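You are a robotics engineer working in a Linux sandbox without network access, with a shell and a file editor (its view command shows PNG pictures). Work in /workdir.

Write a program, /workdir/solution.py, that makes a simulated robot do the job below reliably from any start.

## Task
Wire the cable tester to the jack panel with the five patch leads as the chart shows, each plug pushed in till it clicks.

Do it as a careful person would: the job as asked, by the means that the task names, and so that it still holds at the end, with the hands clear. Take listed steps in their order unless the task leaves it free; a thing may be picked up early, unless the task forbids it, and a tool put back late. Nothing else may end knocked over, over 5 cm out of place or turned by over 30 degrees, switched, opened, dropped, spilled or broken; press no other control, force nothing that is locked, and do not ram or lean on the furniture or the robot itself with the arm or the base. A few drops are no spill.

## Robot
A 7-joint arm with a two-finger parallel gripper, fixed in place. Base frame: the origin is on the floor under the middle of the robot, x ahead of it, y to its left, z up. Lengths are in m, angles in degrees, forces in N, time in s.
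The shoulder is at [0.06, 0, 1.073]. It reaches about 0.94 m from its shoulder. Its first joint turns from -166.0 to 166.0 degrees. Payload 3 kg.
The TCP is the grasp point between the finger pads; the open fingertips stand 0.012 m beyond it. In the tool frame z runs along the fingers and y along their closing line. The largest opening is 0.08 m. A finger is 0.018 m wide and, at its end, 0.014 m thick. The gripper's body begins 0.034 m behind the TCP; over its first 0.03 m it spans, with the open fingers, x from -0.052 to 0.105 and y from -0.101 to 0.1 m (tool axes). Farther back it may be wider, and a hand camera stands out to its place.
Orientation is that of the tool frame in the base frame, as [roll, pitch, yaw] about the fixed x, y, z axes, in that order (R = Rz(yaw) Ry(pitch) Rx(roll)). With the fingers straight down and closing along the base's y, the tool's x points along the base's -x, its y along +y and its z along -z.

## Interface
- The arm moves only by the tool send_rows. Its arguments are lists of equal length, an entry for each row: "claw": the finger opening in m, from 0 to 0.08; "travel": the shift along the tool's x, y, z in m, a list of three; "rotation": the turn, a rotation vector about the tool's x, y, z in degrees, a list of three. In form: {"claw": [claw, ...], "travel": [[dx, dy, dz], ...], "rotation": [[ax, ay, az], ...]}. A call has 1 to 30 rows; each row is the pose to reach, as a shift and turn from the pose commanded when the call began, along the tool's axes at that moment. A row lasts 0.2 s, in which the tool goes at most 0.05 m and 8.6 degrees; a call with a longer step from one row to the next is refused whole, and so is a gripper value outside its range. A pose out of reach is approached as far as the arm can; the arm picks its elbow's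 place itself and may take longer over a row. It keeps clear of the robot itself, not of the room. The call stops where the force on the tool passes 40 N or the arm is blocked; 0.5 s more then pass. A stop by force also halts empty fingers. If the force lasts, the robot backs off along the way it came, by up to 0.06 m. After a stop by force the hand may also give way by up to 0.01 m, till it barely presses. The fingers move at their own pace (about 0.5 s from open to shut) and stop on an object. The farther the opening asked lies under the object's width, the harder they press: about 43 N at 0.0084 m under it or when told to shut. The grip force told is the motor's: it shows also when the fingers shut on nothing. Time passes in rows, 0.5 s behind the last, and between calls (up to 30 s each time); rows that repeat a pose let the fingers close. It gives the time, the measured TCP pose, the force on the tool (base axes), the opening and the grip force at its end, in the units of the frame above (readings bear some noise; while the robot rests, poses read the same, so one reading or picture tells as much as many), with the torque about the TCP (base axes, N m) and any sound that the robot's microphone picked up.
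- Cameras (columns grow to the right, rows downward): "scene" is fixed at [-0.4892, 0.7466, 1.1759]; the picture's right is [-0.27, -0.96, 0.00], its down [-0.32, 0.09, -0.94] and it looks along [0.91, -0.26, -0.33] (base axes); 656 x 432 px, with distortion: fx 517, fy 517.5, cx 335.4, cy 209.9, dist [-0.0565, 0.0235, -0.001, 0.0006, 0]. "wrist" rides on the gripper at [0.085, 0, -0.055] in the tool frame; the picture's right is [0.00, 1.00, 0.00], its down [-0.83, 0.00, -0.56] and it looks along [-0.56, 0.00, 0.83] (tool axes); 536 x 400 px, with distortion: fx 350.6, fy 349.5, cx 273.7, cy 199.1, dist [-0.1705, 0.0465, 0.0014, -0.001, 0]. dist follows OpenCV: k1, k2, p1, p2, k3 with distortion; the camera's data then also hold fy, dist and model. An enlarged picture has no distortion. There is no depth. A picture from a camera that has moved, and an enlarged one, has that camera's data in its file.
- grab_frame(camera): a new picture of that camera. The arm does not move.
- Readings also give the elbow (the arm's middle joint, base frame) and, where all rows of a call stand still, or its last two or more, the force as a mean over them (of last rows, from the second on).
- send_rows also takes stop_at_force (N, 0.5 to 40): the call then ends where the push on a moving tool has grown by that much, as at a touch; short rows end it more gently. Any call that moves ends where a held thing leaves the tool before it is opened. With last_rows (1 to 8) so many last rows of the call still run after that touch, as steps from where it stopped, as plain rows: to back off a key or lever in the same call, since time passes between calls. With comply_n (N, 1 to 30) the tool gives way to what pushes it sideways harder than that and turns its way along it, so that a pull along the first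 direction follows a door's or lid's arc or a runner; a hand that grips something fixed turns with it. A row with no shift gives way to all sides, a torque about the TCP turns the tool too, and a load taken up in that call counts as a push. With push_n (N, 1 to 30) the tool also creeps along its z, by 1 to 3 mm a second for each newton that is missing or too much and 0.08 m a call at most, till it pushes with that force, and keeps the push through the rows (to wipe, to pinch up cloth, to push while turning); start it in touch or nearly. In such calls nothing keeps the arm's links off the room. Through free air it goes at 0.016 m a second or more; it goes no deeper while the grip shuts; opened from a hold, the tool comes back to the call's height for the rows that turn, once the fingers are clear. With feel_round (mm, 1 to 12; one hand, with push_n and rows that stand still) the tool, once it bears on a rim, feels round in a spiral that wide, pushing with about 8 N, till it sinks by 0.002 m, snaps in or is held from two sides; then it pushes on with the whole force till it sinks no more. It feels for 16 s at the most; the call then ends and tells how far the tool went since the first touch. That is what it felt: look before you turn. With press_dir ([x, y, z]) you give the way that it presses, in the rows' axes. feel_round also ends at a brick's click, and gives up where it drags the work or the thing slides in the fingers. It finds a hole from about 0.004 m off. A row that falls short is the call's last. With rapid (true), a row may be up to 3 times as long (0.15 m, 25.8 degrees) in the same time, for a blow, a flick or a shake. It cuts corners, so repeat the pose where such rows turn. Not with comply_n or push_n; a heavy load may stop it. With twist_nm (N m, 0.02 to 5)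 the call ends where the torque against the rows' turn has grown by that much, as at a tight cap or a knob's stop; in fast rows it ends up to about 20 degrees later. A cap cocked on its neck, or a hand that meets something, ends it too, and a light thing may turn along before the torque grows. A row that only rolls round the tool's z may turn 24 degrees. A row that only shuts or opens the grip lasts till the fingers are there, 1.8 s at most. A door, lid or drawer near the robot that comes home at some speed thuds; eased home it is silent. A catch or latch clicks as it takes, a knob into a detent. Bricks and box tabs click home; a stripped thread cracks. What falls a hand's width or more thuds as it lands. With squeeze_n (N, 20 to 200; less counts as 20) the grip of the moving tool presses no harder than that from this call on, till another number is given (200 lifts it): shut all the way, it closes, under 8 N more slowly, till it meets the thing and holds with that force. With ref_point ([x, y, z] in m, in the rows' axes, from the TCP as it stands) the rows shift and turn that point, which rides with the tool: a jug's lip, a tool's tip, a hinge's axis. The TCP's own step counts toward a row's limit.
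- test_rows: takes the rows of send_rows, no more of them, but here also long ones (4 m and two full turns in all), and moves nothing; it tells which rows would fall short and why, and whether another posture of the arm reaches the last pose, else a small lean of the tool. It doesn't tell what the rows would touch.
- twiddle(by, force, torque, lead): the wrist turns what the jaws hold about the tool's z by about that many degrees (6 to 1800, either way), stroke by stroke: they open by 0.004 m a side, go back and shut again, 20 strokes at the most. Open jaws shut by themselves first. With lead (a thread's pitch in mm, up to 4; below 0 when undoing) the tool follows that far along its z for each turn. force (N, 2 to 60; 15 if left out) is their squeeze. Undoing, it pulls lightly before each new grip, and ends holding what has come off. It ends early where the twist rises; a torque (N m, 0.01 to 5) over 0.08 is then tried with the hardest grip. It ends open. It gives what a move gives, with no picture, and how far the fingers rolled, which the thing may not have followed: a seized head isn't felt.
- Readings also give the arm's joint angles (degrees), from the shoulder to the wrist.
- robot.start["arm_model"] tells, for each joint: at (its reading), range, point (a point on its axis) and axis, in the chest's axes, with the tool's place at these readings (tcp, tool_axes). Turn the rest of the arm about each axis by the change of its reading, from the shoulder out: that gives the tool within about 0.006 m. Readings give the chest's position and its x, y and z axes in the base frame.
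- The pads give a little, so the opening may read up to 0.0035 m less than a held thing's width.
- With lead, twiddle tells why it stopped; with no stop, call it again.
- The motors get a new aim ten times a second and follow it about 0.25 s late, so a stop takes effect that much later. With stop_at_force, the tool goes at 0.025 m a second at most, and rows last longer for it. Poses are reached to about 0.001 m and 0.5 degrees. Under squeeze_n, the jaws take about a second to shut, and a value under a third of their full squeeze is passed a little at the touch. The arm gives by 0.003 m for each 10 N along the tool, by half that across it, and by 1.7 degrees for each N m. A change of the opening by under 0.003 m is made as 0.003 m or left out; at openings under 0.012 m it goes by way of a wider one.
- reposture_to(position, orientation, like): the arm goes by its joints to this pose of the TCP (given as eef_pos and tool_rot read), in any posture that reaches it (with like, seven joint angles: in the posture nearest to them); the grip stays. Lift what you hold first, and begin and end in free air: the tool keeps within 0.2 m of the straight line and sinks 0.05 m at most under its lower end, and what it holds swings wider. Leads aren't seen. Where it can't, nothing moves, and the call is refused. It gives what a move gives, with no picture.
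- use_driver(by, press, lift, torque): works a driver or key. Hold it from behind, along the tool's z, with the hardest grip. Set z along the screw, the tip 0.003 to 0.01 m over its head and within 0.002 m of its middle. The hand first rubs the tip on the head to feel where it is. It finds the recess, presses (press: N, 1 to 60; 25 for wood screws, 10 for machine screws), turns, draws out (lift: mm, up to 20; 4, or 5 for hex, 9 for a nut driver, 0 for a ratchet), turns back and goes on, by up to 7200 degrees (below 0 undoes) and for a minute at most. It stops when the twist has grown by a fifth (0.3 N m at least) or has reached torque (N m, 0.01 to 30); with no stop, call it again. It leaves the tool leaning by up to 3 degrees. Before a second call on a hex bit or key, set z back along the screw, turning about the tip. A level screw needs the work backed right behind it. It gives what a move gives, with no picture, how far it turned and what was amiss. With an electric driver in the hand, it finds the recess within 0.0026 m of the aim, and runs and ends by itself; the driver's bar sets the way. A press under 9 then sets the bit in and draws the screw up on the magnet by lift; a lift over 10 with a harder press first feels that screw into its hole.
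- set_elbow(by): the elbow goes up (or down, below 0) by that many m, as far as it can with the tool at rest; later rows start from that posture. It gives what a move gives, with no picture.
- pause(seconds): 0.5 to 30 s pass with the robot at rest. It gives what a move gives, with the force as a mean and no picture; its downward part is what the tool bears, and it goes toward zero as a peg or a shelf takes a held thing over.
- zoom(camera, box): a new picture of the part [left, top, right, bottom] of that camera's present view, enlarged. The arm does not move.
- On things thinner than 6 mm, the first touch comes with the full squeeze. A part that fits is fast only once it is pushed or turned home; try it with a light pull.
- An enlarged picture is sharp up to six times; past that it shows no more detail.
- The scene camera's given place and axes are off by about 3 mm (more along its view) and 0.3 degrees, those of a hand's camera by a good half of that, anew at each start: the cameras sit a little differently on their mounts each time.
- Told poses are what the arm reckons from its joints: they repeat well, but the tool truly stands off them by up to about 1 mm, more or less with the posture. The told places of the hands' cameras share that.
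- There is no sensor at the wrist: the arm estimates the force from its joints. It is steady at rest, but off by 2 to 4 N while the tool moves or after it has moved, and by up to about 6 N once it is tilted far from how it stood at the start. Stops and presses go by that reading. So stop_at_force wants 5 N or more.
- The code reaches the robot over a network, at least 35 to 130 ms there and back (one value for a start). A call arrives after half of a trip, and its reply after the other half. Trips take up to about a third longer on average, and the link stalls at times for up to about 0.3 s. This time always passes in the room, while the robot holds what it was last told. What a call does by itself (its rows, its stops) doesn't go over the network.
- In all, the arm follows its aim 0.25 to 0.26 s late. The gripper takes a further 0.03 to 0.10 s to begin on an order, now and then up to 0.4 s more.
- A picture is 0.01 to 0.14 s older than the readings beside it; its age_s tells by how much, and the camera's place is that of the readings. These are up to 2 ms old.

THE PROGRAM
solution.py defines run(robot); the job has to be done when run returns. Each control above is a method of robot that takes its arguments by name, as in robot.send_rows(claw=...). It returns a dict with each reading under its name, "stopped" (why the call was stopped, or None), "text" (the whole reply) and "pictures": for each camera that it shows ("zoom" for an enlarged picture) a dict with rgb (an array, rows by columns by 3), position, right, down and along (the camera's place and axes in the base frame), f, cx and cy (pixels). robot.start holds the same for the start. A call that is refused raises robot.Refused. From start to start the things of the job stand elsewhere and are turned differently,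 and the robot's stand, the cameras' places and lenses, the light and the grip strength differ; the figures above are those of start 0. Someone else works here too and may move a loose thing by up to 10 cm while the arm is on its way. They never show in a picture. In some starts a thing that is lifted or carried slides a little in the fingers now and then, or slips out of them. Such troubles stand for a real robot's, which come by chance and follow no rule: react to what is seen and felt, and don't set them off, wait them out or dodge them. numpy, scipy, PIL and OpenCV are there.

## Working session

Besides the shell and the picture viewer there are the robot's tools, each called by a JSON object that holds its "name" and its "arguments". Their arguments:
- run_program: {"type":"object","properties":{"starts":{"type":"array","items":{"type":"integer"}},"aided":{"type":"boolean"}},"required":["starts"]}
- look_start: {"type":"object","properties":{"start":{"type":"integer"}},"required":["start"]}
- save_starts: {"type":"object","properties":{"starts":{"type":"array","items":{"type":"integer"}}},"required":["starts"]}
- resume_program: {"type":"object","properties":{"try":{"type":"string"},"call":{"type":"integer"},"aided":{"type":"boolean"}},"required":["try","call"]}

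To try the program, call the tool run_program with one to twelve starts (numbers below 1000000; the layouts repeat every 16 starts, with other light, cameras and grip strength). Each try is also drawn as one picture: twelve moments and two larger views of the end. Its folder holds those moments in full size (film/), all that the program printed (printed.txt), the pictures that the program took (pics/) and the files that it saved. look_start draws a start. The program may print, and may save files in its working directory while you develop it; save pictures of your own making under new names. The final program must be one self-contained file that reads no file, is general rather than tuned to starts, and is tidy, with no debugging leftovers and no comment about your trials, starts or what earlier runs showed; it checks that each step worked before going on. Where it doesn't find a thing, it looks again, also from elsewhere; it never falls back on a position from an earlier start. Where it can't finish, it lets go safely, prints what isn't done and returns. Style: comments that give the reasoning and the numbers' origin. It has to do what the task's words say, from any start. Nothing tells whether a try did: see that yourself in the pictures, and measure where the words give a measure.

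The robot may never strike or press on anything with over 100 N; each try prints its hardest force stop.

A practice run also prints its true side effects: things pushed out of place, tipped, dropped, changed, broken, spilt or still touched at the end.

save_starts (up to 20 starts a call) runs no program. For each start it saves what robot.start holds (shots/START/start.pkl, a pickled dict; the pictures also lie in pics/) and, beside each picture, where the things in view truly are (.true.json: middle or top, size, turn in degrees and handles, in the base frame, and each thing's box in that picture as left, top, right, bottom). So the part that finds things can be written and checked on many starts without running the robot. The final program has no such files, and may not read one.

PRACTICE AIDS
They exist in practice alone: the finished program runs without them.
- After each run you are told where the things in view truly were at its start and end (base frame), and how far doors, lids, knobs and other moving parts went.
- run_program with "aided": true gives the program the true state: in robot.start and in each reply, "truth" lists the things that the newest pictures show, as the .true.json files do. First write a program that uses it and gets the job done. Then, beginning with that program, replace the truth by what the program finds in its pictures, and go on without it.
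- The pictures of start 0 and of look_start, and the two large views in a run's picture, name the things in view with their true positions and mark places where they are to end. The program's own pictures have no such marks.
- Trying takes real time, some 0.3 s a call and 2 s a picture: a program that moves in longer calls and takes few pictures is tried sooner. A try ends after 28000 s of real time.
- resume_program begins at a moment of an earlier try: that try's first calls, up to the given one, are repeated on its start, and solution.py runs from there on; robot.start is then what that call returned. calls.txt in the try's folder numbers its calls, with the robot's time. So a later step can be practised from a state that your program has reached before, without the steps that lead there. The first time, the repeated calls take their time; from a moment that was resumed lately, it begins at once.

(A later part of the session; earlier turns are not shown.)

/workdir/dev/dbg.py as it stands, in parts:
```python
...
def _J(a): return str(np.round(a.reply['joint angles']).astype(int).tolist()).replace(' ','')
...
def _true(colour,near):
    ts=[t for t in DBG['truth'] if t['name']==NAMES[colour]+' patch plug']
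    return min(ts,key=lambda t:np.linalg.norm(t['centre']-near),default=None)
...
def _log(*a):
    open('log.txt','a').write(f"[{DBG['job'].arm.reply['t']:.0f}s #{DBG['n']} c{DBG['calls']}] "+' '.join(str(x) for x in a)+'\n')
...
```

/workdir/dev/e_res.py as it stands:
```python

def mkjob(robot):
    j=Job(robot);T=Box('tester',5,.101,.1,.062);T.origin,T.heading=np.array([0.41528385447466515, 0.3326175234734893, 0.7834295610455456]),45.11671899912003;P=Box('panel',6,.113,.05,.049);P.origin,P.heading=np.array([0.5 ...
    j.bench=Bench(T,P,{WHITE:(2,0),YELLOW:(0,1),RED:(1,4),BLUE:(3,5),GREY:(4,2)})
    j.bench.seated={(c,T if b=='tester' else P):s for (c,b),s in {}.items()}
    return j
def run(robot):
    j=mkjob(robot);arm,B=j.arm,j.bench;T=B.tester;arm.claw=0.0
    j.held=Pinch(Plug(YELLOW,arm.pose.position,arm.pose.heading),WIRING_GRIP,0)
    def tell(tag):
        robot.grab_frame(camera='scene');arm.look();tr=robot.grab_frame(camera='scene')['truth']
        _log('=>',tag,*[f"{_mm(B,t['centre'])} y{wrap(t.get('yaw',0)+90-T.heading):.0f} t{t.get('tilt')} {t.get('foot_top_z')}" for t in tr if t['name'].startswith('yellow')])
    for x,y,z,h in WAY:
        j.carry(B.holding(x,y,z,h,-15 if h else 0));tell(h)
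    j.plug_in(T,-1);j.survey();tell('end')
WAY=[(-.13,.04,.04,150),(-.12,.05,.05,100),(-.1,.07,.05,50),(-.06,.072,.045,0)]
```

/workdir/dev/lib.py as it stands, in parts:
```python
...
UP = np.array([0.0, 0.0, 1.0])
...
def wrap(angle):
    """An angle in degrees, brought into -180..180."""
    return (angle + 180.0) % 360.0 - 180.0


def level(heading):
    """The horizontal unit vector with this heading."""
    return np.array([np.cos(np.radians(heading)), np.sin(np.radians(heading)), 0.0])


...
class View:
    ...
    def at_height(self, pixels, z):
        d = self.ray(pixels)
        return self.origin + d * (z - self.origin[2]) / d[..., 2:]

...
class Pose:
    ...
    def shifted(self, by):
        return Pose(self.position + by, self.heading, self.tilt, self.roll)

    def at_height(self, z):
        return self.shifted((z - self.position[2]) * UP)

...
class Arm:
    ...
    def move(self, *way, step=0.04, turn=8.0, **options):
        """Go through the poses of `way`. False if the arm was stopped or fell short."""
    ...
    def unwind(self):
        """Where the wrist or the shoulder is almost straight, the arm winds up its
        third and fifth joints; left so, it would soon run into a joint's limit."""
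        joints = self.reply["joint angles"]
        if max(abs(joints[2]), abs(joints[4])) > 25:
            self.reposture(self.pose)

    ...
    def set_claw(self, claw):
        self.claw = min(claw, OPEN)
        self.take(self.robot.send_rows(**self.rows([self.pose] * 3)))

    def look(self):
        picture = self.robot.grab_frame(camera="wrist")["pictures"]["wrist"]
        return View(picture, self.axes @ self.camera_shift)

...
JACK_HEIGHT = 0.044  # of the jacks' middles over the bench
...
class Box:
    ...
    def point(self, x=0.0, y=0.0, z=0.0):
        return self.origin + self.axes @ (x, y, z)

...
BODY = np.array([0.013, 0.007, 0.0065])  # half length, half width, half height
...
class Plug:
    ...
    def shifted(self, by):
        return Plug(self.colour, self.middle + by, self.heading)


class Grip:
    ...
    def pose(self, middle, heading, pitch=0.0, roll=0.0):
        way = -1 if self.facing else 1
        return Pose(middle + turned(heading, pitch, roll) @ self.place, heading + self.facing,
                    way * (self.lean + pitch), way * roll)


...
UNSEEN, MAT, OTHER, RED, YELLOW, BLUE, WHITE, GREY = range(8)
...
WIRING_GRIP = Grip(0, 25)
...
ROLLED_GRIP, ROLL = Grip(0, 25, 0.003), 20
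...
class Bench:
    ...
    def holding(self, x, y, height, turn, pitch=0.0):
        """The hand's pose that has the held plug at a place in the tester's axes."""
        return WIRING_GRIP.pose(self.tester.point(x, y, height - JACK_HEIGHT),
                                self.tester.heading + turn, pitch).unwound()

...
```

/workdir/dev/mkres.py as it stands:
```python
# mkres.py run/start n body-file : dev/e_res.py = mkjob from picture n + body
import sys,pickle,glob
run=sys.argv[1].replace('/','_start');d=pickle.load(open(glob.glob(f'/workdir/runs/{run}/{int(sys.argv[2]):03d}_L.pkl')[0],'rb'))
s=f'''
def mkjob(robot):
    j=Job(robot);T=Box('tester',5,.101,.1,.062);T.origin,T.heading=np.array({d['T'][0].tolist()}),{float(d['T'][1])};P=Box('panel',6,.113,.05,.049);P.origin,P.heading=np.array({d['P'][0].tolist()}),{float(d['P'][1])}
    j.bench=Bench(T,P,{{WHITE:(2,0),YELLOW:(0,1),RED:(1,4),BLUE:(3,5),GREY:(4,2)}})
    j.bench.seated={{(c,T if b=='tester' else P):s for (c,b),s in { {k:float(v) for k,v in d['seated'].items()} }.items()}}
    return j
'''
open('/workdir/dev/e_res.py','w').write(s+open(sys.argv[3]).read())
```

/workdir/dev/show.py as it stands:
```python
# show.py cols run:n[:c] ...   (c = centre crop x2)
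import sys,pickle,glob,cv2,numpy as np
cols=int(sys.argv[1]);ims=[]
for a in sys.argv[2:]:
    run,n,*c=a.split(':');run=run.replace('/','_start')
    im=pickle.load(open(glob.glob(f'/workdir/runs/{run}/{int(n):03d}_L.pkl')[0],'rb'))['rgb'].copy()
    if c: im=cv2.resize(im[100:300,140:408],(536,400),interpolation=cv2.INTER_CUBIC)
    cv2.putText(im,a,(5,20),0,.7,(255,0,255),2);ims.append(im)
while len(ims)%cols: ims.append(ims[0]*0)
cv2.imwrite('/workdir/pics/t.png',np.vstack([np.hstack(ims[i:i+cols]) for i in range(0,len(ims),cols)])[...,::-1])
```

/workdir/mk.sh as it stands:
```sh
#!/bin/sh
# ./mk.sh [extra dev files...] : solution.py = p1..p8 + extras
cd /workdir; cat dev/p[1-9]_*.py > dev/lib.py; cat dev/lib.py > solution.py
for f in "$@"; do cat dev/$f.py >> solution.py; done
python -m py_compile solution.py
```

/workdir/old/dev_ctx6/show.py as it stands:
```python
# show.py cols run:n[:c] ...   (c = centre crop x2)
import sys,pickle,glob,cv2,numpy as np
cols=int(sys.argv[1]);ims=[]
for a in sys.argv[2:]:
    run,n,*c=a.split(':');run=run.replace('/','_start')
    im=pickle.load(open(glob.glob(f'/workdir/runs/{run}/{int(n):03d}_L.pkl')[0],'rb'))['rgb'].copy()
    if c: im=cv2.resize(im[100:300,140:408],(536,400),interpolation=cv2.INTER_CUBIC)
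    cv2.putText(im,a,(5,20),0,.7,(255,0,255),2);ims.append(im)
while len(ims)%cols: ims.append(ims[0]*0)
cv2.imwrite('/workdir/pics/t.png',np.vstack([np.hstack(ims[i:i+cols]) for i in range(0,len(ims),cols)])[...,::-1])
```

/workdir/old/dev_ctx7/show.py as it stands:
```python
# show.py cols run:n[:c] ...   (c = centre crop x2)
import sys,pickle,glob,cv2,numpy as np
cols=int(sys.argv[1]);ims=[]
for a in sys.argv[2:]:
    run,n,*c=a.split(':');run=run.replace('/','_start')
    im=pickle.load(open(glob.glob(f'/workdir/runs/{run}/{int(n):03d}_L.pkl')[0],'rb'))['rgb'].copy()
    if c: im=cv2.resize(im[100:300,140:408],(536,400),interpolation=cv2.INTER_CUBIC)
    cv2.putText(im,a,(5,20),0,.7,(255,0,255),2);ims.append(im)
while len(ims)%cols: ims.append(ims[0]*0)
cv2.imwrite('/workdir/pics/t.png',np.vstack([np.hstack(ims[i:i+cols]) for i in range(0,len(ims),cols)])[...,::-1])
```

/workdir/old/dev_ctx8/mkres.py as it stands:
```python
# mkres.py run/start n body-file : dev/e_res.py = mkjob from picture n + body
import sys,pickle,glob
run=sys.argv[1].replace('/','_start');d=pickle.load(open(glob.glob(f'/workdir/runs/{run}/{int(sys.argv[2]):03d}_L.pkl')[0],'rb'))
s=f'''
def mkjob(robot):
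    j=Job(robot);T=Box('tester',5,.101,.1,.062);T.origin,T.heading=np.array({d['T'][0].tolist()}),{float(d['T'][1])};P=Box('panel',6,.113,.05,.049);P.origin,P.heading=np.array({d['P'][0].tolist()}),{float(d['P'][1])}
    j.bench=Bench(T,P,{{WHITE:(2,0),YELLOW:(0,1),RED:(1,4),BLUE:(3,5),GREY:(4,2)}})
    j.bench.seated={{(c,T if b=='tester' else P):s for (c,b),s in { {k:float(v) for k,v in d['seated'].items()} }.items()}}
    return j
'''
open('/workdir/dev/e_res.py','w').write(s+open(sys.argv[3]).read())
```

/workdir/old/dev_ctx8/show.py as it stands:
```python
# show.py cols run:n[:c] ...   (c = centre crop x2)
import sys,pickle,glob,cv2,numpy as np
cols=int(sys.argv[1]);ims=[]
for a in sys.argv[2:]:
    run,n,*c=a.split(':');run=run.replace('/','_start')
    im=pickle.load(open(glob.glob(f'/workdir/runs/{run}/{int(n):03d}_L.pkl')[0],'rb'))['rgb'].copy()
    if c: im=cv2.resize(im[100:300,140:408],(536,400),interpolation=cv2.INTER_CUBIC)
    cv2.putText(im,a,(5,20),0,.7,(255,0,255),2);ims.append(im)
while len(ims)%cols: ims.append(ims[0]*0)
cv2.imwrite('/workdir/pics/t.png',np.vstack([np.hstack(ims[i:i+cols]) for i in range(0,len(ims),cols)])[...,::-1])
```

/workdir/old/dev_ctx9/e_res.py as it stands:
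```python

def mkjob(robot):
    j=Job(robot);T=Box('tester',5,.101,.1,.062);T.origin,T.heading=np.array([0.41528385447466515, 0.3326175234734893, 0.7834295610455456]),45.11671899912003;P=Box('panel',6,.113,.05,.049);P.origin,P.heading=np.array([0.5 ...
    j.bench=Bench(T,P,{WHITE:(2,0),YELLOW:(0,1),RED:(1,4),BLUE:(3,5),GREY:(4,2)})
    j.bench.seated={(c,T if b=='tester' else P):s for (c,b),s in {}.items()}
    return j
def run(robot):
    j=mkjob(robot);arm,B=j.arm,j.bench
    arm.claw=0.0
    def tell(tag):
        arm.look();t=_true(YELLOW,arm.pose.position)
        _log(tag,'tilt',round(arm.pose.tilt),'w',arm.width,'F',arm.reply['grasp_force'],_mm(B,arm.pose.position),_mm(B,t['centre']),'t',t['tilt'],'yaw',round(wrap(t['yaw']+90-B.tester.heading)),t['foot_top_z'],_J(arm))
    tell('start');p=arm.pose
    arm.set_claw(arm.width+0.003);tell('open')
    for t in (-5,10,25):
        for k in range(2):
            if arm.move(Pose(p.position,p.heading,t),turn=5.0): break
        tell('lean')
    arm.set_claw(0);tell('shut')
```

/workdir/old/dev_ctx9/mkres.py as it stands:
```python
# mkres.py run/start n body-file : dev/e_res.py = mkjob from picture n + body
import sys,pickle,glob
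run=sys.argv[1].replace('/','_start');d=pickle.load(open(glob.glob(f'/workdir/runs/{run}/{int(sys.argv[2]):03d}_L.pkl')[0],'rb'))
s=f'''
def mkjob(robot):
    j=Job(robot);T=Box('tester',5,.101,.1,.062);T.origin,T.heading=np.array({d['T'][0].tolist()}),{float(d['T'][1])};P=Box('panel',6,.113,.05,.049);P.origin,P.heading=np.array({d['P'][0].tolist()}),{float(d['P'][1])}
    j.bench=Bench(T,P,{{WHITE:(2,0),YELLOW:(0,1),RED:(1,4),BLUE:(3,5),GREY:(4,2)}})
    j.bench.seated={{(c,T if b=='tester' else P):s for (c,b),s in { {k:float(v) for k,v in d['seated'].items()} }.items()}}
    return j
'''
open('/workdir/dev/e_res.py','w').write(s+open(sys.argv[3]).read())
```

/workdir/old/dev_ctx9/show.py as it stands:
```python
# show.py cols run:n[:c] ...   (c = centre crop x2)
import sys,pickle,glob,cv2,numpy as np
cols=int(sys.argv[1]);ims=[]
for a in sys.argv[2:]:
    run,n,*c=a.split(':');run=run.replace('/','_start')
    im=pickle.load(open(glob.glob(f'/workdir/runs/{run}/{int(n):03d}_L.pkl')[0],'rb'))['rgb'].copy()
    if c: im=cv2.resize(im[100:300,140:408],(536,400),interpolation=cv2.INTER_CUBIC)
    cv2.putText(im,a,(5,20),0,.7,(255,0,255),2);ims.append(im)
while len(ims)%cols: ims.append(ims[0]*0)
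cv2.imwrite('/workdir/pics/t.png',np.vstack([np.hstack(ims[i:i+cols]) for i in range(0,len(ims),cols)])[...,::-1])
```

View /workdir/pics/t.png

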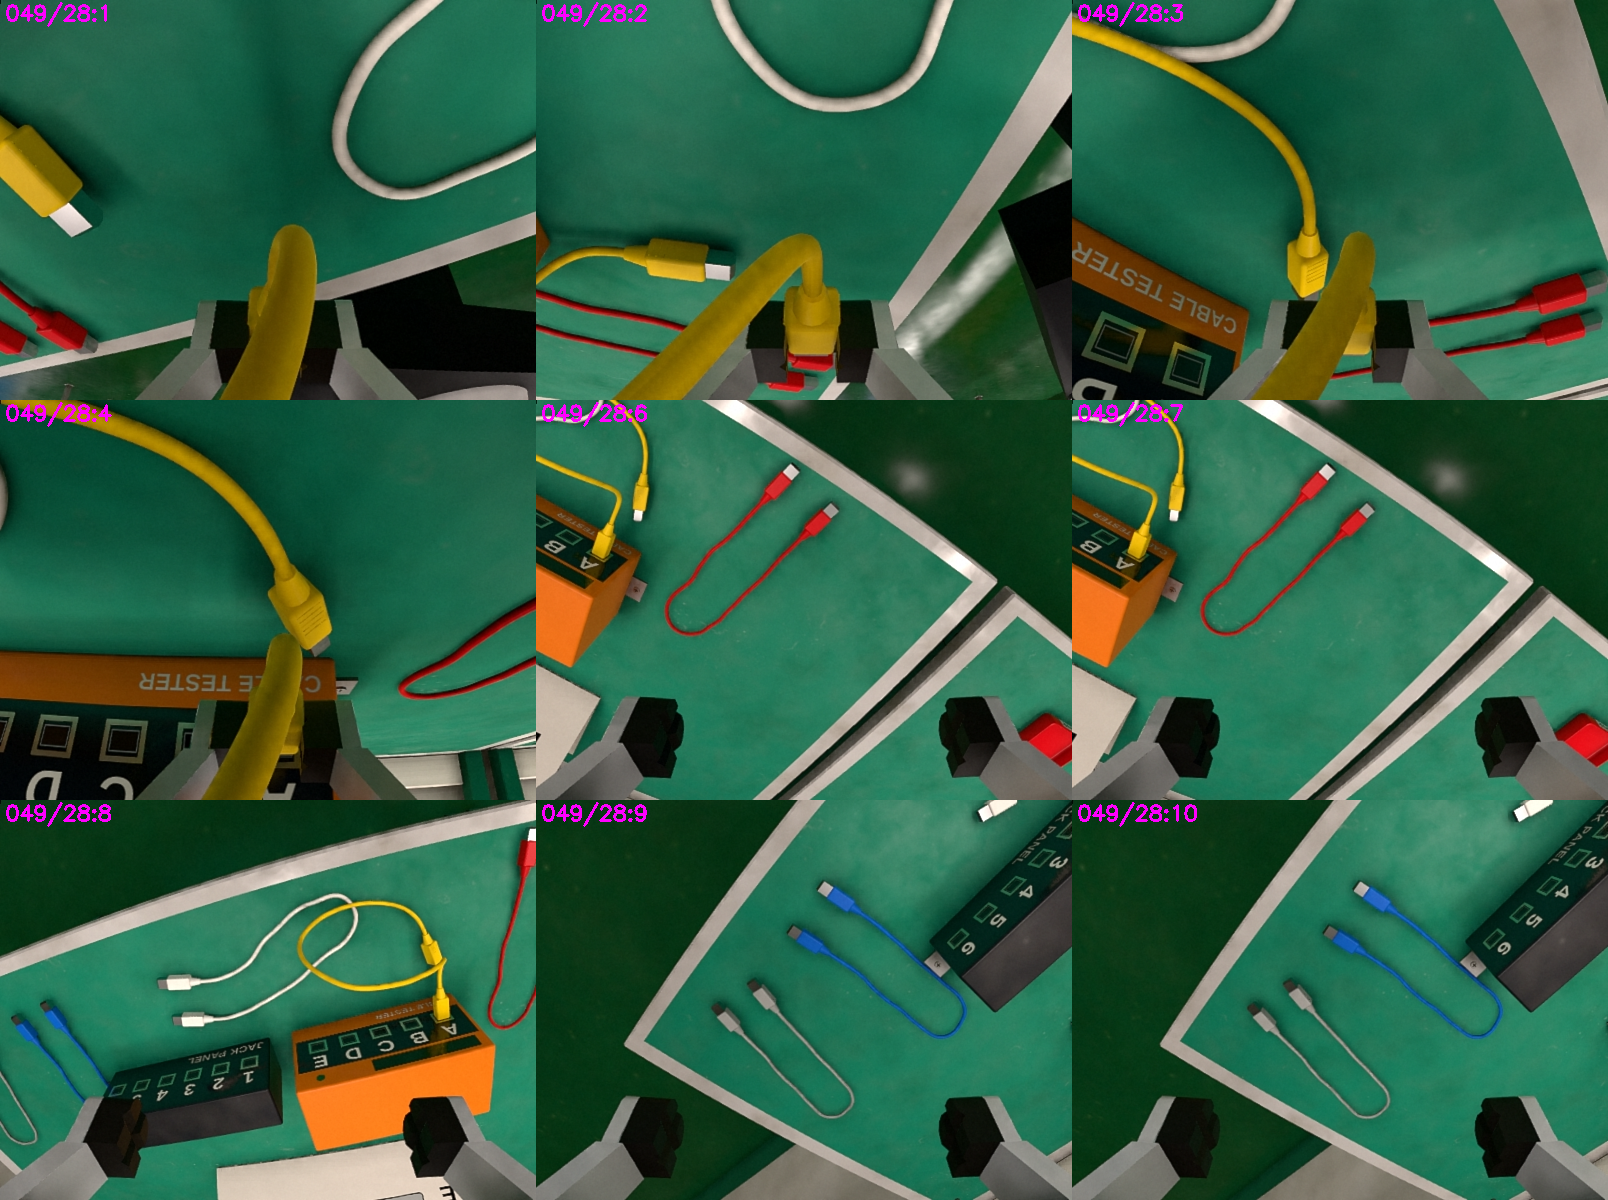

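```bash
cd /workdir; cat dev/b_y.py; cat runs/048_start44/log.txt | cut -c1-220 | head -30; head -5 runs/048_start44/calls.txt; grep -n "resum" runs/048_start44/calls.txt | head; cat dev/p3_boxes.py | head -50
```

```text
def run(robot):
    j=mkjob(robot);arm,B=j.arm,j.bench;T=B.tester;arm.claw=0.0
    box,=B.ends_in(YELLOW);y0=B.jack_y(YELLOW,box)
    def true():
        arm.look();return _true(YELLOW,arm.pose.position)
    for x,dy,h in PLACES:
        end=B.holding(x,y0+dy,BODY[2]+0.001,h,-20);end=Pose(end.position,T.heading+h,5)
        end.position[2]=BENCH_Z+0.0175
        if end.reach_left<0: _log('=> skip',x,dy,h);continue
        up=0.12 if np.linalg.norm(end.position-arm.pose.position)>0.1 else 0.04
        arm.move(arm.pose.shifted(up*UP),end.shifted(up*UP),step=0.025,turn=6);arm.move(end,step=.01,stop_at_force=10)
        arm.set_claw(0.022);t=true()
        off=(t['centre']-arm.pose.position)@level(arm.pose.heading)-0.006
        if abs(off)>0.003: arm.move(arm.pose.shifted(off*level(arm.pose.heading)))
        arm.set_claw(0)
        _log('=>',x,dy,h,'w',arm.width,'slid',round(off*1000),'yaw',round(wrap(t['yaw']+90-arm.pose.heading)),'t',t['tilt'],t['foot_top_z'])
        if arm.width<0.01: break
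PLACES=[(-.12,.12,-60),(-.12,.12,-100),(-.13,-.1,-100),(-.13,-.1,-50),(-.13,-.1,0),(-.13,-.1,50),(-.13,-.1,100),(-.13,-.1,150),(-.13,0,150),(-.13,.1,150),(-.13,.1,180),(-.13,.2,190)]
[390s #0 c2] STOPPED send_rows ['stop_at_force'] stopped in row 5: the force on the tool changed by as much as was asked; the commanded pose now lies on the row's line, as far alo [0.6, 1.8, -1.4] [0.3783, 0.1984, 0.7651
[396s #1 c6] => -0.12 0.12 -60 w 0.012 slid 3 yaw -60 t 80 [0.738, 0.761]
[404s #2 c12] => -0.12 0.12 -100 w 0.0125 slid 9 yaw -26 t 85 [0.739, 0.759]
[406s #2 c13]   short [ 144. -154.   20.] 0 [26,20,11,128,164,-33,-75]
[420s #3 c18] => -0.13 -0.1 -100 w 0.0123 slid 9 yaw -78 t 84 [0.739, 0.758]
[428s #4 c23] => -0.13 -0.1 -50 w 0.0125 slid -3 yaw -85 t 83 [0.738, 0.759]
[436s #5 c28] => -0.13 -0.1 0 w 0.0123 slid -2 yaw -24 t 87 [0.739, 0.758]
[437s #5 c29]   short [ 3. -1.  1.] 42 [-17,39,26,110,156,-32,-210]
[438s #5 c30]   short [  5.  -1. -31.] 35 [-21,41,32,111,148,-33,-210]
[442s #6 c34] => -0.13 -0.1 50 w 0.0 slid 4 yaw 1 t 86 [0.739, 0.759]
1 2.0 s send_rows
2 2.1 s grab_frame
3 2.3 s grab_frame
4 4.9 s send_rows
5 6.6 s reposture_to


# ---------------------------------------------------- tester and jack panel

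BENCH_Z = 0.74       # the bench's height; the touch at each grip makes up for a misfit
JACK_HEIGHT = 0.044  # of the jacks' middles over the bench
JACK_PITCH = 0.036


class Box:
    """The tester or the panel. Its origin is amid the row of jacks, on the
    front of their bezels; x goes into the box and y to the left. The sizes
    were measured in rectified pictures."""

    def __init__(self, name, jacks, half_width, depth, top):
        self.name, self.half_width, self.depth, self.top = name, half_width, depth, top
        self.offsets = (np.arange(jacks)[::-1] - (jacks - 1) / 2) * JACK_PITCH
        self.origin, self.heading = None, None
        edges = []
        for y in self.offsets:
            # A bezel is a bright ring, 21.1 x 19.7 mm outside and 15.9 x 14.6 inside.
            for a, b, bright in ((0.01055, 0.00985, -1), (0.00793, 0.00728, 1)):
                for k in (-1, 1):
                    edges += [((0, y + k * a, -0.8 * b), (0, y + k * a, 0.8 * b), (0, k * bright, 0)),
                              ((0, y - 0.8 * a, k * b), (0, y + 0.8 * a, k * b), (0, 0, k * bright))]
        self.bezels = Outline(edges, 0.003)

    @property
    def axes(self):
        return turned(self.heading)

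    def point(self, x=0.0, y=0.0, z=0.0):
        return self.origin + self.axes @ (x, y, z)

    def local(self, points):
        return (points - self.origin) @ self.axes

    def jack(self, index):
        return self.point(y=self.offsets[index])

    def blocks(self):
        """The case and the strip by which it is screwed down, as (origin, axes, low, high)."""
        w, d = self.half_width + 0.002, self.depth
        return [(self.origin, self.axes, np.array(low), np.array(high)) for low, high in (
            ((0.0, -w, -JACK_HEIGHT), (d, w, self.top)),
            ((d / 2 - 0.016, -w - 0.018, -JACK_HEIGHT), (d / 2 + 0.016, w + 0.018, -0.04)))]

    def search(self, view, offsets, turns, width):
        """Go to the best of these shifts (own axes) and turns; gives its score."""
        origins = self.origin + offsets @ self.axes.T
```

```bash
cd /workdir && cat runs/043_start44/log.txt | cut -c1-230 | head -50; head -3 runs/044_start44/log.txt | cut -c1-200; wc -l runs/04[3-8]_start44/calls.txt; grep -n "" runs/048_start44/calls.txt | sed -n '95,104p' | cut -c1-160
```

```text
[28s #9 c23] survey 3 seated  | r[-148,197]h167 r[-136,251]h167 y[-66,38]h178 y[-64,95]h176 b[-107,-385]h-174 b[-102,-441]h-173 w[-56,-190]h-107 w[-109,-172]h-109 g[-95,-528]h165 g[-111,-581]h165
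[41s #10 c26]  close yellow sc 0.93 moved [1.1 0. ] err [ 1.1  1.  -0.5] 0 size [0.014, 0.013, 0.051] tilt 90 [0.74, 0.753]
[41s #10 c26]  take yellow 180 -25 skew 0  twist -5
[52s #10 c32] PRINT Trying again, as the fingers did not get down beside the yellow plug.
[55s #10 c34]   short [-0. -0. 43.] 0 [71,-1,-11,165,41,-11,-26]
[69s #13 c43] survey 3 seated  | r[-147,197]h167 r[-137,252]h169 y[-62,93]h-178 y[-66,38]h178 b[-107,-385]h-174 b[-102,-440]h-174 w[-110,-172]h-107 w[-56,-190]h-109 g[-96,-527]h165 g[-112,-580]h165
[84s #14 c46]  close yellow sc 0.94 moved [0. 0.] err [ 0.1  1.1 -0.5] 0 size [0.014, 0.013, 0.051] tilt 90 [0.74, 0.753]
[84s #14 c46]  take yellow 180 0 skew 15  twist 10
[93s #14 c52]   w 0.0138 F 27.0 dz 0.6 [33,23,10,148,-24,10,8]
[95s #14 c53]  set down [-144, 41, -26]
[112s #17 c65] survey 3 seated  | r[-147,197]h167 r[-137,251]h169 y[-144,49]h176 y[-66,91]h-176 b[-107,-385]h-174 b[-101,-441]h-174 w[-109,-175]h-109 w[-56,-192]h-107 g[-96,-528]h165 g[-110,-582]h165
[129s #18 c69]  close yellow sc 0.93 moved [-0.5 -0.6] err [-0.5 -1.1 -2.5] -3 size [0.014, 0.013, 0.051] tilt 100 [0.738, 0.76]
[129s #18 c69]  take yellow 0 25 skew -15  twist 156
[139s #18 c75]   w 0.014 F 26.3 dz 0.0 [44,21,3,146,13,37,-171]
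[139s #18 c75]  lay tester -1.0 0.34
[160s #19 c85]   in hand [0.  0.8 2.9] tilt 98 yaw 0 w 0.014
[160s #19 c86] STOPPED send_rows ['push_n', 'feel_round', 'press_dir'] stopped in row 3: it sank and bears again, or is held from two sides; the commanded pose is now the measured one [-1.9, -1.3, 0.4] [0.3531, 0.3714, 0.7918]
[170s #19 c86]   push 30 4 True [26.7 -0.4 -2.9] [41,27,18,150,33,-25,-22] 
[176s #19 c89]   short [-184.   19.  105.] 30 [163,28,-98,153,67,20,-40]
[187s #22 c96] survey 3 seated yT  | r[-137,252]h167 r[-148,197]h167 y[-123,-236]h-118 b[-107,-385]h-174 b[-102,-441]h-174 w[-58,-192]h-107 w[-110,-175]h-109 g[-96,-527]h165 g[-111,-581]h165
[197s #23 c99]  close yellow sc 0.87 moved [-0.2 -0.7] err [ 3.1  0.7 -5.5] 18 size [0.014, 0.013, 0.051] tilt 77 [0.737, 0.767]
[197s #23 c99]  take yellow 0 25 skew 15  twist -65
[210s #23 c107]   w 0.013 F 26.7 dz 0.1 [-112,-37,136,150,1,-1,84]
[213s #23 c109] PRINT Trying again, as the yellow plug lies on its side.
[228s #26 c119] survey 3 seated yT  | r[-137,252]h167 r[-148,197]h169 y[-135,-232]h-122 b[-107,-386]h-174 b[-102,-441]h-174 w[-56,-192]h-107 w[-109,-174]h-109 g[-96,-528]h165 g[-110,-581]h163
[228s #26 c119]  UNPLUG yellow tester
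[246s #26 c125] HEARD ['heard: pop']
[248s #26 c125]  lay panel 1 0.28
[268s #27 c134]   in hand [1.1 0.9 0.7] tilt 92 yaw 0 w 0.0138
[279s #27 c135]   push 30 4 True [23.3  1.8  0.5] [15,26,14,132,91,0,-108] 
[290s #30 c143] survey 3 seated yP  | r[-136,252]h167 r[-147,198]h167 y[-147,1]h51 b[-102,-441]h-174 b[-107,-385]h-174 w[-57,-192]h-105 w[-109,-174]h-109 g[-96,-527]h165 g[-111,-581]h165
[302s #31 c146]  close yellow sc 0.81 moved [ 0.6 -1.6] err [ 1.8 -1.2 -4.5] -1 size [0.014, 0.013, 0.051] tilt 90 [0.742, 0.761]
[302s #31 c146]  take yellow 0 0 skew 0 cord twist 66
[311s #31 c152]   w 0.0032 F 27.2 dz 0.0 [36,18,1,166,1,-4,-67]
[312s #31 c153]  set down [-167, 32, -31]
[326s #34 c163] survey 3 seated yP  | r[-137,252]h167 r[-147,197]h167 y[-167,27]h45 b[-107,-386]h-174 b[-102,-442]h-174 w[-109,-174]h-109 w[-57,-191]h-107 g[-96,-529]h165 g[-111,-582]h165
[340s #35 c166]  close yellow sc 0.95 moved [ 0.8 -1.5] err [-0.1 -1.6 -0.5] 179 size [0.014, 0.013, 0.051] tilt 90 [0.74, 0.755]
[340s #35 c166]  take yellow 0 25 skew 0  twist 44
[350s #35 c173]   w 0.0125 F 27.4 dz 0.4 [8,22,34,153,134,11,-185]
[354s #35 c175] PRINT Trying again, as the yellow plug lies on its side.
[359s #35 c178]   short [-120.  142.   70.] -9 [-73,24,124,146,164,-33,-204]
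[372s #38 c185] survey 3 seated yP  | r[-137,251]h167 r[-147,197]h167 y[-167,26]h47 b[-107,-385]h-174 b[-101,-441]h-174 w[-109,-174]h-109 w[-57,-191]h-107 g[-96,-527]h165 g[-110,-581]h165
[372s #38 c185]  UNPLUG yellow panel
[391s #38 c191] HEARD ['heard: pop']
[393s #38 c191]  lay tester 1 0.28
[416s #39 c201]   in hand [0.9 1.1 0.3] tilt 90 yaw 0 w 0.0138
[421s #39 c202]   push 30 4 True [23.1  0.2  0.7] [11,27,30,137,-114,11,104] 
[425s #39 c204] PRINT Not done: the yellow lead is not in the panel.
[425s #39 c204] end; real 520 cpu 76 repostures 18 {'stopped in row #: it sank and bears again, or is held from two sides; the commanded pose i': 3}
[297s #4 c7] survey 3 seated yP  | r[-137,252]h167 r[-147,197]h167 y[-147,1]h53 b[-106,-385]h-174 b[-101,-441]h-173 w[-109,-174]h-109 w[-56,-192]h-105 g[-96,-527]h165 g[-111,-581]h165
[308s #5 c10]  close white sc 0.91 moved [0.3 0.7] err [-0.2  0.4  0.5] 0 size [0.014, 0.013, 0.051] tilt 90 [0.74, 0.753]
[308s #5 c10]  take white 0 25 skew 30  twist -52
  204 runs/043_start44/calls.txt
  289 runs/044_start44/calls.txt
  217 runs/045_start44/calls.txt
  202 runs/046_start44/calls.txt
  452 runs/047_start44/calls.txt
  220 runs/048_start44/calls.txt
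 1584 total
95:95 186.6 s reposture_to
96:96 186.7 s grab_frame
97:97 196.4 s send_rows
98:98 197.4 s send_rows
99:99 197.5 s grab_frame
100:100 199.2 s send_rows
101:101 201.0 s send_rows
102:102 202.3 s reposture_to
103:103 202.4 s test_rows
104:104 205.6 s send_rows
```

```bash
cd /workdir && python dev/show.py 3 043/44:7 043/44:8 043/44:20 043/44:21 043/44:23 043/44:28 043/44:29 043/44:33 043/44:35
```

```text
(no output)
```

View /workdir/pics/t.png

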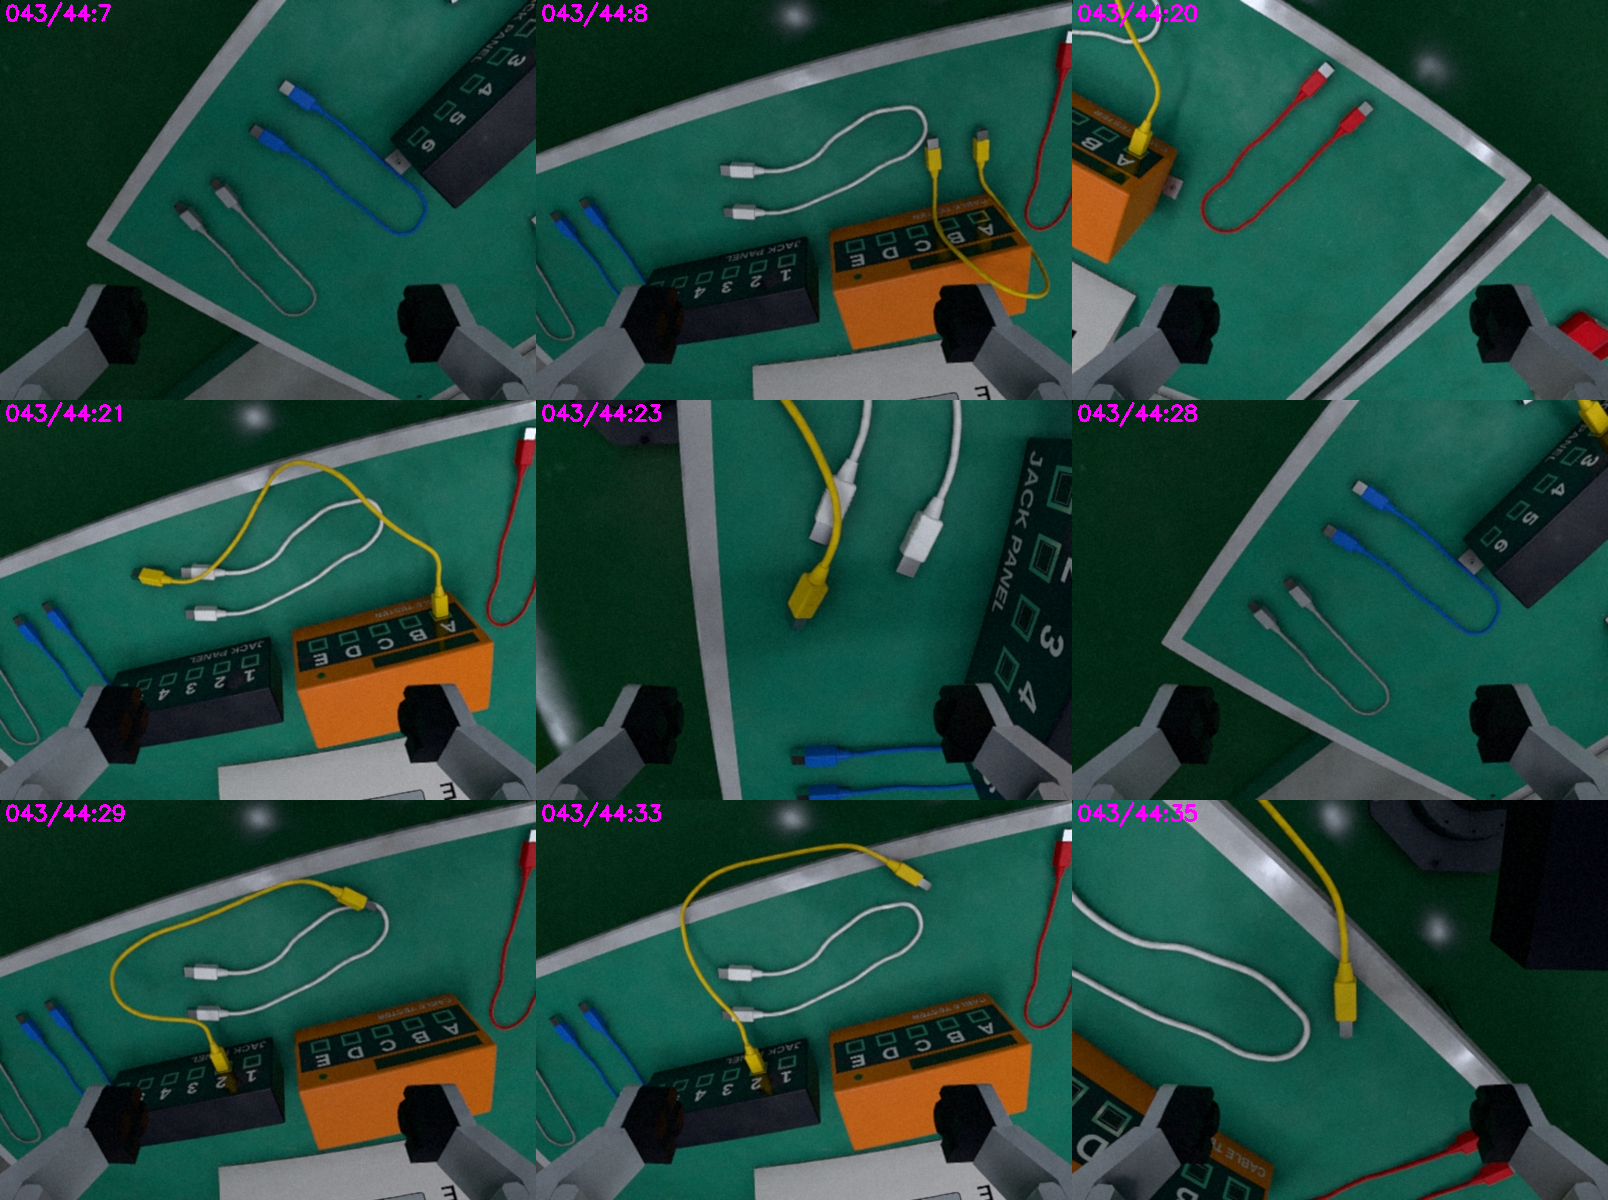

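```bash
cd /workdir && cat > dev/b_top.py <<'EOF'
def run(robot):
    j=mkjob(robot);arm,B=j.arm,j.bench;T=B.tester;arm.claw=0.0
    def true():
        arm.look();return _true(YELLOW,arm.pose.position)
    top=JACK_HEIGHT+T.top
    arm.move(arm.pose.shifted(0.17*UP),step=.025);arm.unwind()
    for x,y,h in PLACES:
        end=B.holding(x,y,top+BODY[2]+0.001,h)
        arm.move(arm.pose.at_height(end.position[2]+.04),end.shifted(.04*UP),step=0.025,turn=6);arm.move(end,step=.005,stop_at_force=10)
        arm.set_claw(0.024);t=true()
        off=(t['centre']-T.point(x,y))@level(arm.pose.heading)
        _log('=>',x,y,h,'open: slid',round(off*1000),'yaw',round(wrap(t['yaw']+90-arm.pose.heading)),'t',t['tilt'],t['foot_top_z'],_J(arm))
        if abs(off)>0.003: arm.move(arm.pose.shifted(off*level(arm.pose.heading)))
        base=arm.pose;ws=[]
        for roll in (0,25,-25,0):
            arm.set_claw(0.026)
            mid=T.point(x,y,T.top+BODY[2])+off*level(base.heading)
            p=(ROLLED_GRIP if roll else WIRING_GRIP).pose(mid+(0.003 if roll else 0)*UP,base.heading,roll=roll)
            arm.move(p,step=.0025,stop_at_force=7);arm.set_claw(0);ws.append(arm.width)
        _log('=> widths',ws)
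        if arm.width<0.01: break
PLACES=[(.04,-.02,45),(.04,-.02,0),(.04,-.02,80),(.04,.06,30),(.04,-.07,-30)]
EOF
python dev/mkres.py 043/44 35 dev/b_top.py && ./mk.sh dbg e_res; sed -n '170,175p' runs/043_start44/calls.txt
```

```text
170 344.0 s test_rows
171 346.0 s send_rows
172 348.4 s send_rows
173 349.8 s send_rows
174 351.2 s send_rows
175 354.1 s send_rows
```

{"name": "resume_program", "arguments": {"try": "043_start44", "call": 173, "aided": true}}

```text
start 44: the program ran to its end; ended at 375 s after 18 calls; force stops 1, the hardest at 40 N; side effects: none; picture: runs/050_start44/film.png
truly, at the start (base frame, m): red patch lead middle [0.264, 0.462, 0.743]; red patch plug middle [0.171, 0.367, 0.746], turned 124.0 degrees; red patch plug middle [0.14, 0.413, 0.746], turned 123.0 degrees; yellow patch lead middle [0.37, 0.394, 0.811]; yellow patch plug middle [0.341, 0.312, 0.747], turned 133.0 degrees; yellow patch plug middle [0.303, 0.353, 0.748], turned 133.0 degrees; white patch lead middle [0.396, 0.23, 0.743]; white patch plug middle [0.512, 0.156, 0.746], turned -154.0 degrees; white patch plug middle [0.462, 0.131, 0.746], turned -154.0 degrees; blue patch lead middle [0.724, 0.062, 0.743]; blue patch plug middle [0.657, -0.051, 0.746], turned 141.0 degrees; blue patch plug middle [0.614, -0.016, 0.746], turned 141.0 degrees; grey patch lead middle [0.848, -0.069, 0.743]; grey patch plug middle [0.748, -0.158, 0.746], turned 120.0 degrees; grey patch plug middle [0.721, -0.109, 0.746], turned 120.0 degrees
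truly, at the end (base frame, m): red patch lead middle [0.264, 0.462, 0.743]; red patch plug middle [0.171, 0.367, 0.746], turned 124.0 degrees; red patch plug middle [0.14, 0.413, 0.746], turned 123.0 degrees; yellow patch lead middle [0.463, 0.096, 0.768]; yellow patch plug middle [0.541, 0.191, 0.785], turned -45.0 degrees; yellow patch plug middle [0.448, 0.221, 0.754], turned -163.0 degrees; white patch lead middle [0.395, 0.226, 0.743]; white patch plug middle [0.513, 0.154, 0.746], turned -152.0 degrees; white patch plug middle [0.463, 0.131, 0.746], turned -154.0 degrees; blue patch lead middle [0.724, 0.062, 0.743]; blue patch plug middle [0.657, -0.051, 0.746], turned 141.0 degrees; blue patch plug middle [0.614, -0.016, 0.746], turned 141.0 degrees; grey patch lead middle [0.848, -0.069, 0.743]; grey patch plug middle [0.748, -0.158, 0.746], turned 120.0 degrees; grey patch plug middle [0.721, -0.109, 0.746], turned 120.0 degrees; wiring chart middle [0.729, 0.515, 0.873], turned -48.0 degrees
```

```bash
cd /workdir && cat runs/050_start44/log.txt | cut -c1-250; cat runs/050_start44/joints.txt;  python dev/show.py 2 050/44:1
```

```text
[355s #0 c4] STOPPED send_rows ['stop_at_force'] stopped in row 9: the force on the tool changed by as much as was asked; the commanded pose now lies on the row's line, as far alo [-1.9, 1.2, -0.6] [0.4585, 0.3389, 0.8672]
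[359s #1 c6] => 0.04 -0.02 45 open: slid -2 yaw 148 t 95 [0.849, 0.871] [-10,20,48,141,28,12,-81]
[374s #1 c18] STOPPED send_rows [] stopped in row 1: the force on the tool passed its limit at 40 N (the readings are from after the stop); the commanded pose is now [0.0, 1.2, -0.7] [0.4573, 0.3369, 0.8649]
[375s #1 c18] => widths [0.0125, 0.0125, 0.0075, 0.0]
1 send_rows [3, -42, 47, 174, 78, 48, -105] [0.2794, 0.2263, 0.9272] [-2.8, 1.2, -1.6]
2 reposture_to [3, -42, 47, 174, 78, 48, -105] [0.2797, 0.2266, 0.9269] [-2.0, 1.1, -2.0]
3 send_rows [-14, 13, 53, 141, 32, 18, -83] [0.4585, 0.3391, 0.9044] [-0.1, 0.2, -0.9]
4 send_rows [-10, 20, 48, 141, 28, 12, -81] [0.4585, 0.3389, 0.8672] [-1.9, 1.2, -0.6]
5 send_rows [-10, 20, 48, 141, 28, 12, -81] [0.4585, 0.3389, 0.8672] [-2.0, 1.4, -0.5]
7 send_rows [-10, 20, 48, 141, 28, 12, -81] [0.4585, 0.3389, 0.8672] [-2.0, 1.2, -0.6]
8 send_rows [-10, 20, 48, 141, 28, 12, -82] [0.4583, 0.3376, 0.8649] [-1.7, 1.1, 0.2]
9 send_rows [-10, 20, 48, 141, 28, 12, -82] [0.4583, 0.3375, 0.8649] [-1.9, 1.2, 0.1]
10 send_rows [-10, 20, 48, 141, 28, 12, -82] [0.4583, 0.3376, 0.8649] [-1.7, 1.1, -0.2]
11 send_rows [-11, 22, 46, 135, 26, 27, -78] [0.4623, 0.3384, 0.8699] [-2.9, -0.6, 6.5]
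12 send_rows [-11, 22, 46, 135, 26, 27, -78] [0.4624, 0.3381, 0.87] [-1.6, 1.0, -1.0]
13 send_rows [-11, 22, 46, 135, 26, 27, -78] [0.4624, 0.3381, 0.87] [-1.3, 1.1, -1.0]
14 send_rows [-10, 20, 50, 145, 27, 0, -83] [0.4577, 0.3367, 0.8688] [-0.8, 0.3, -0.7]
15 send_rows [-10, 20, 50, 145, 27, 0, -83] [0.4584, 0.3369, 0.8685] [-1.1, 0.2, -0.8]
16 send_rows [-10, 20, 50, 145, 27, 0, -83] [0.4584, 0.3369, 0.8686] [-0.8, 0.2, -0.6]
17 send_rows [-10, 20, 48, 141, 27, 11, -81] [0.4594, 0.3369, 0.865] [2.0, 0.4, 4.1]
18 send_rows [-10, 20, 48, 142, 27, 12, -81] [0.4573, 0.3369, 0.8649] [0.0, 1.2, -0.7]
```

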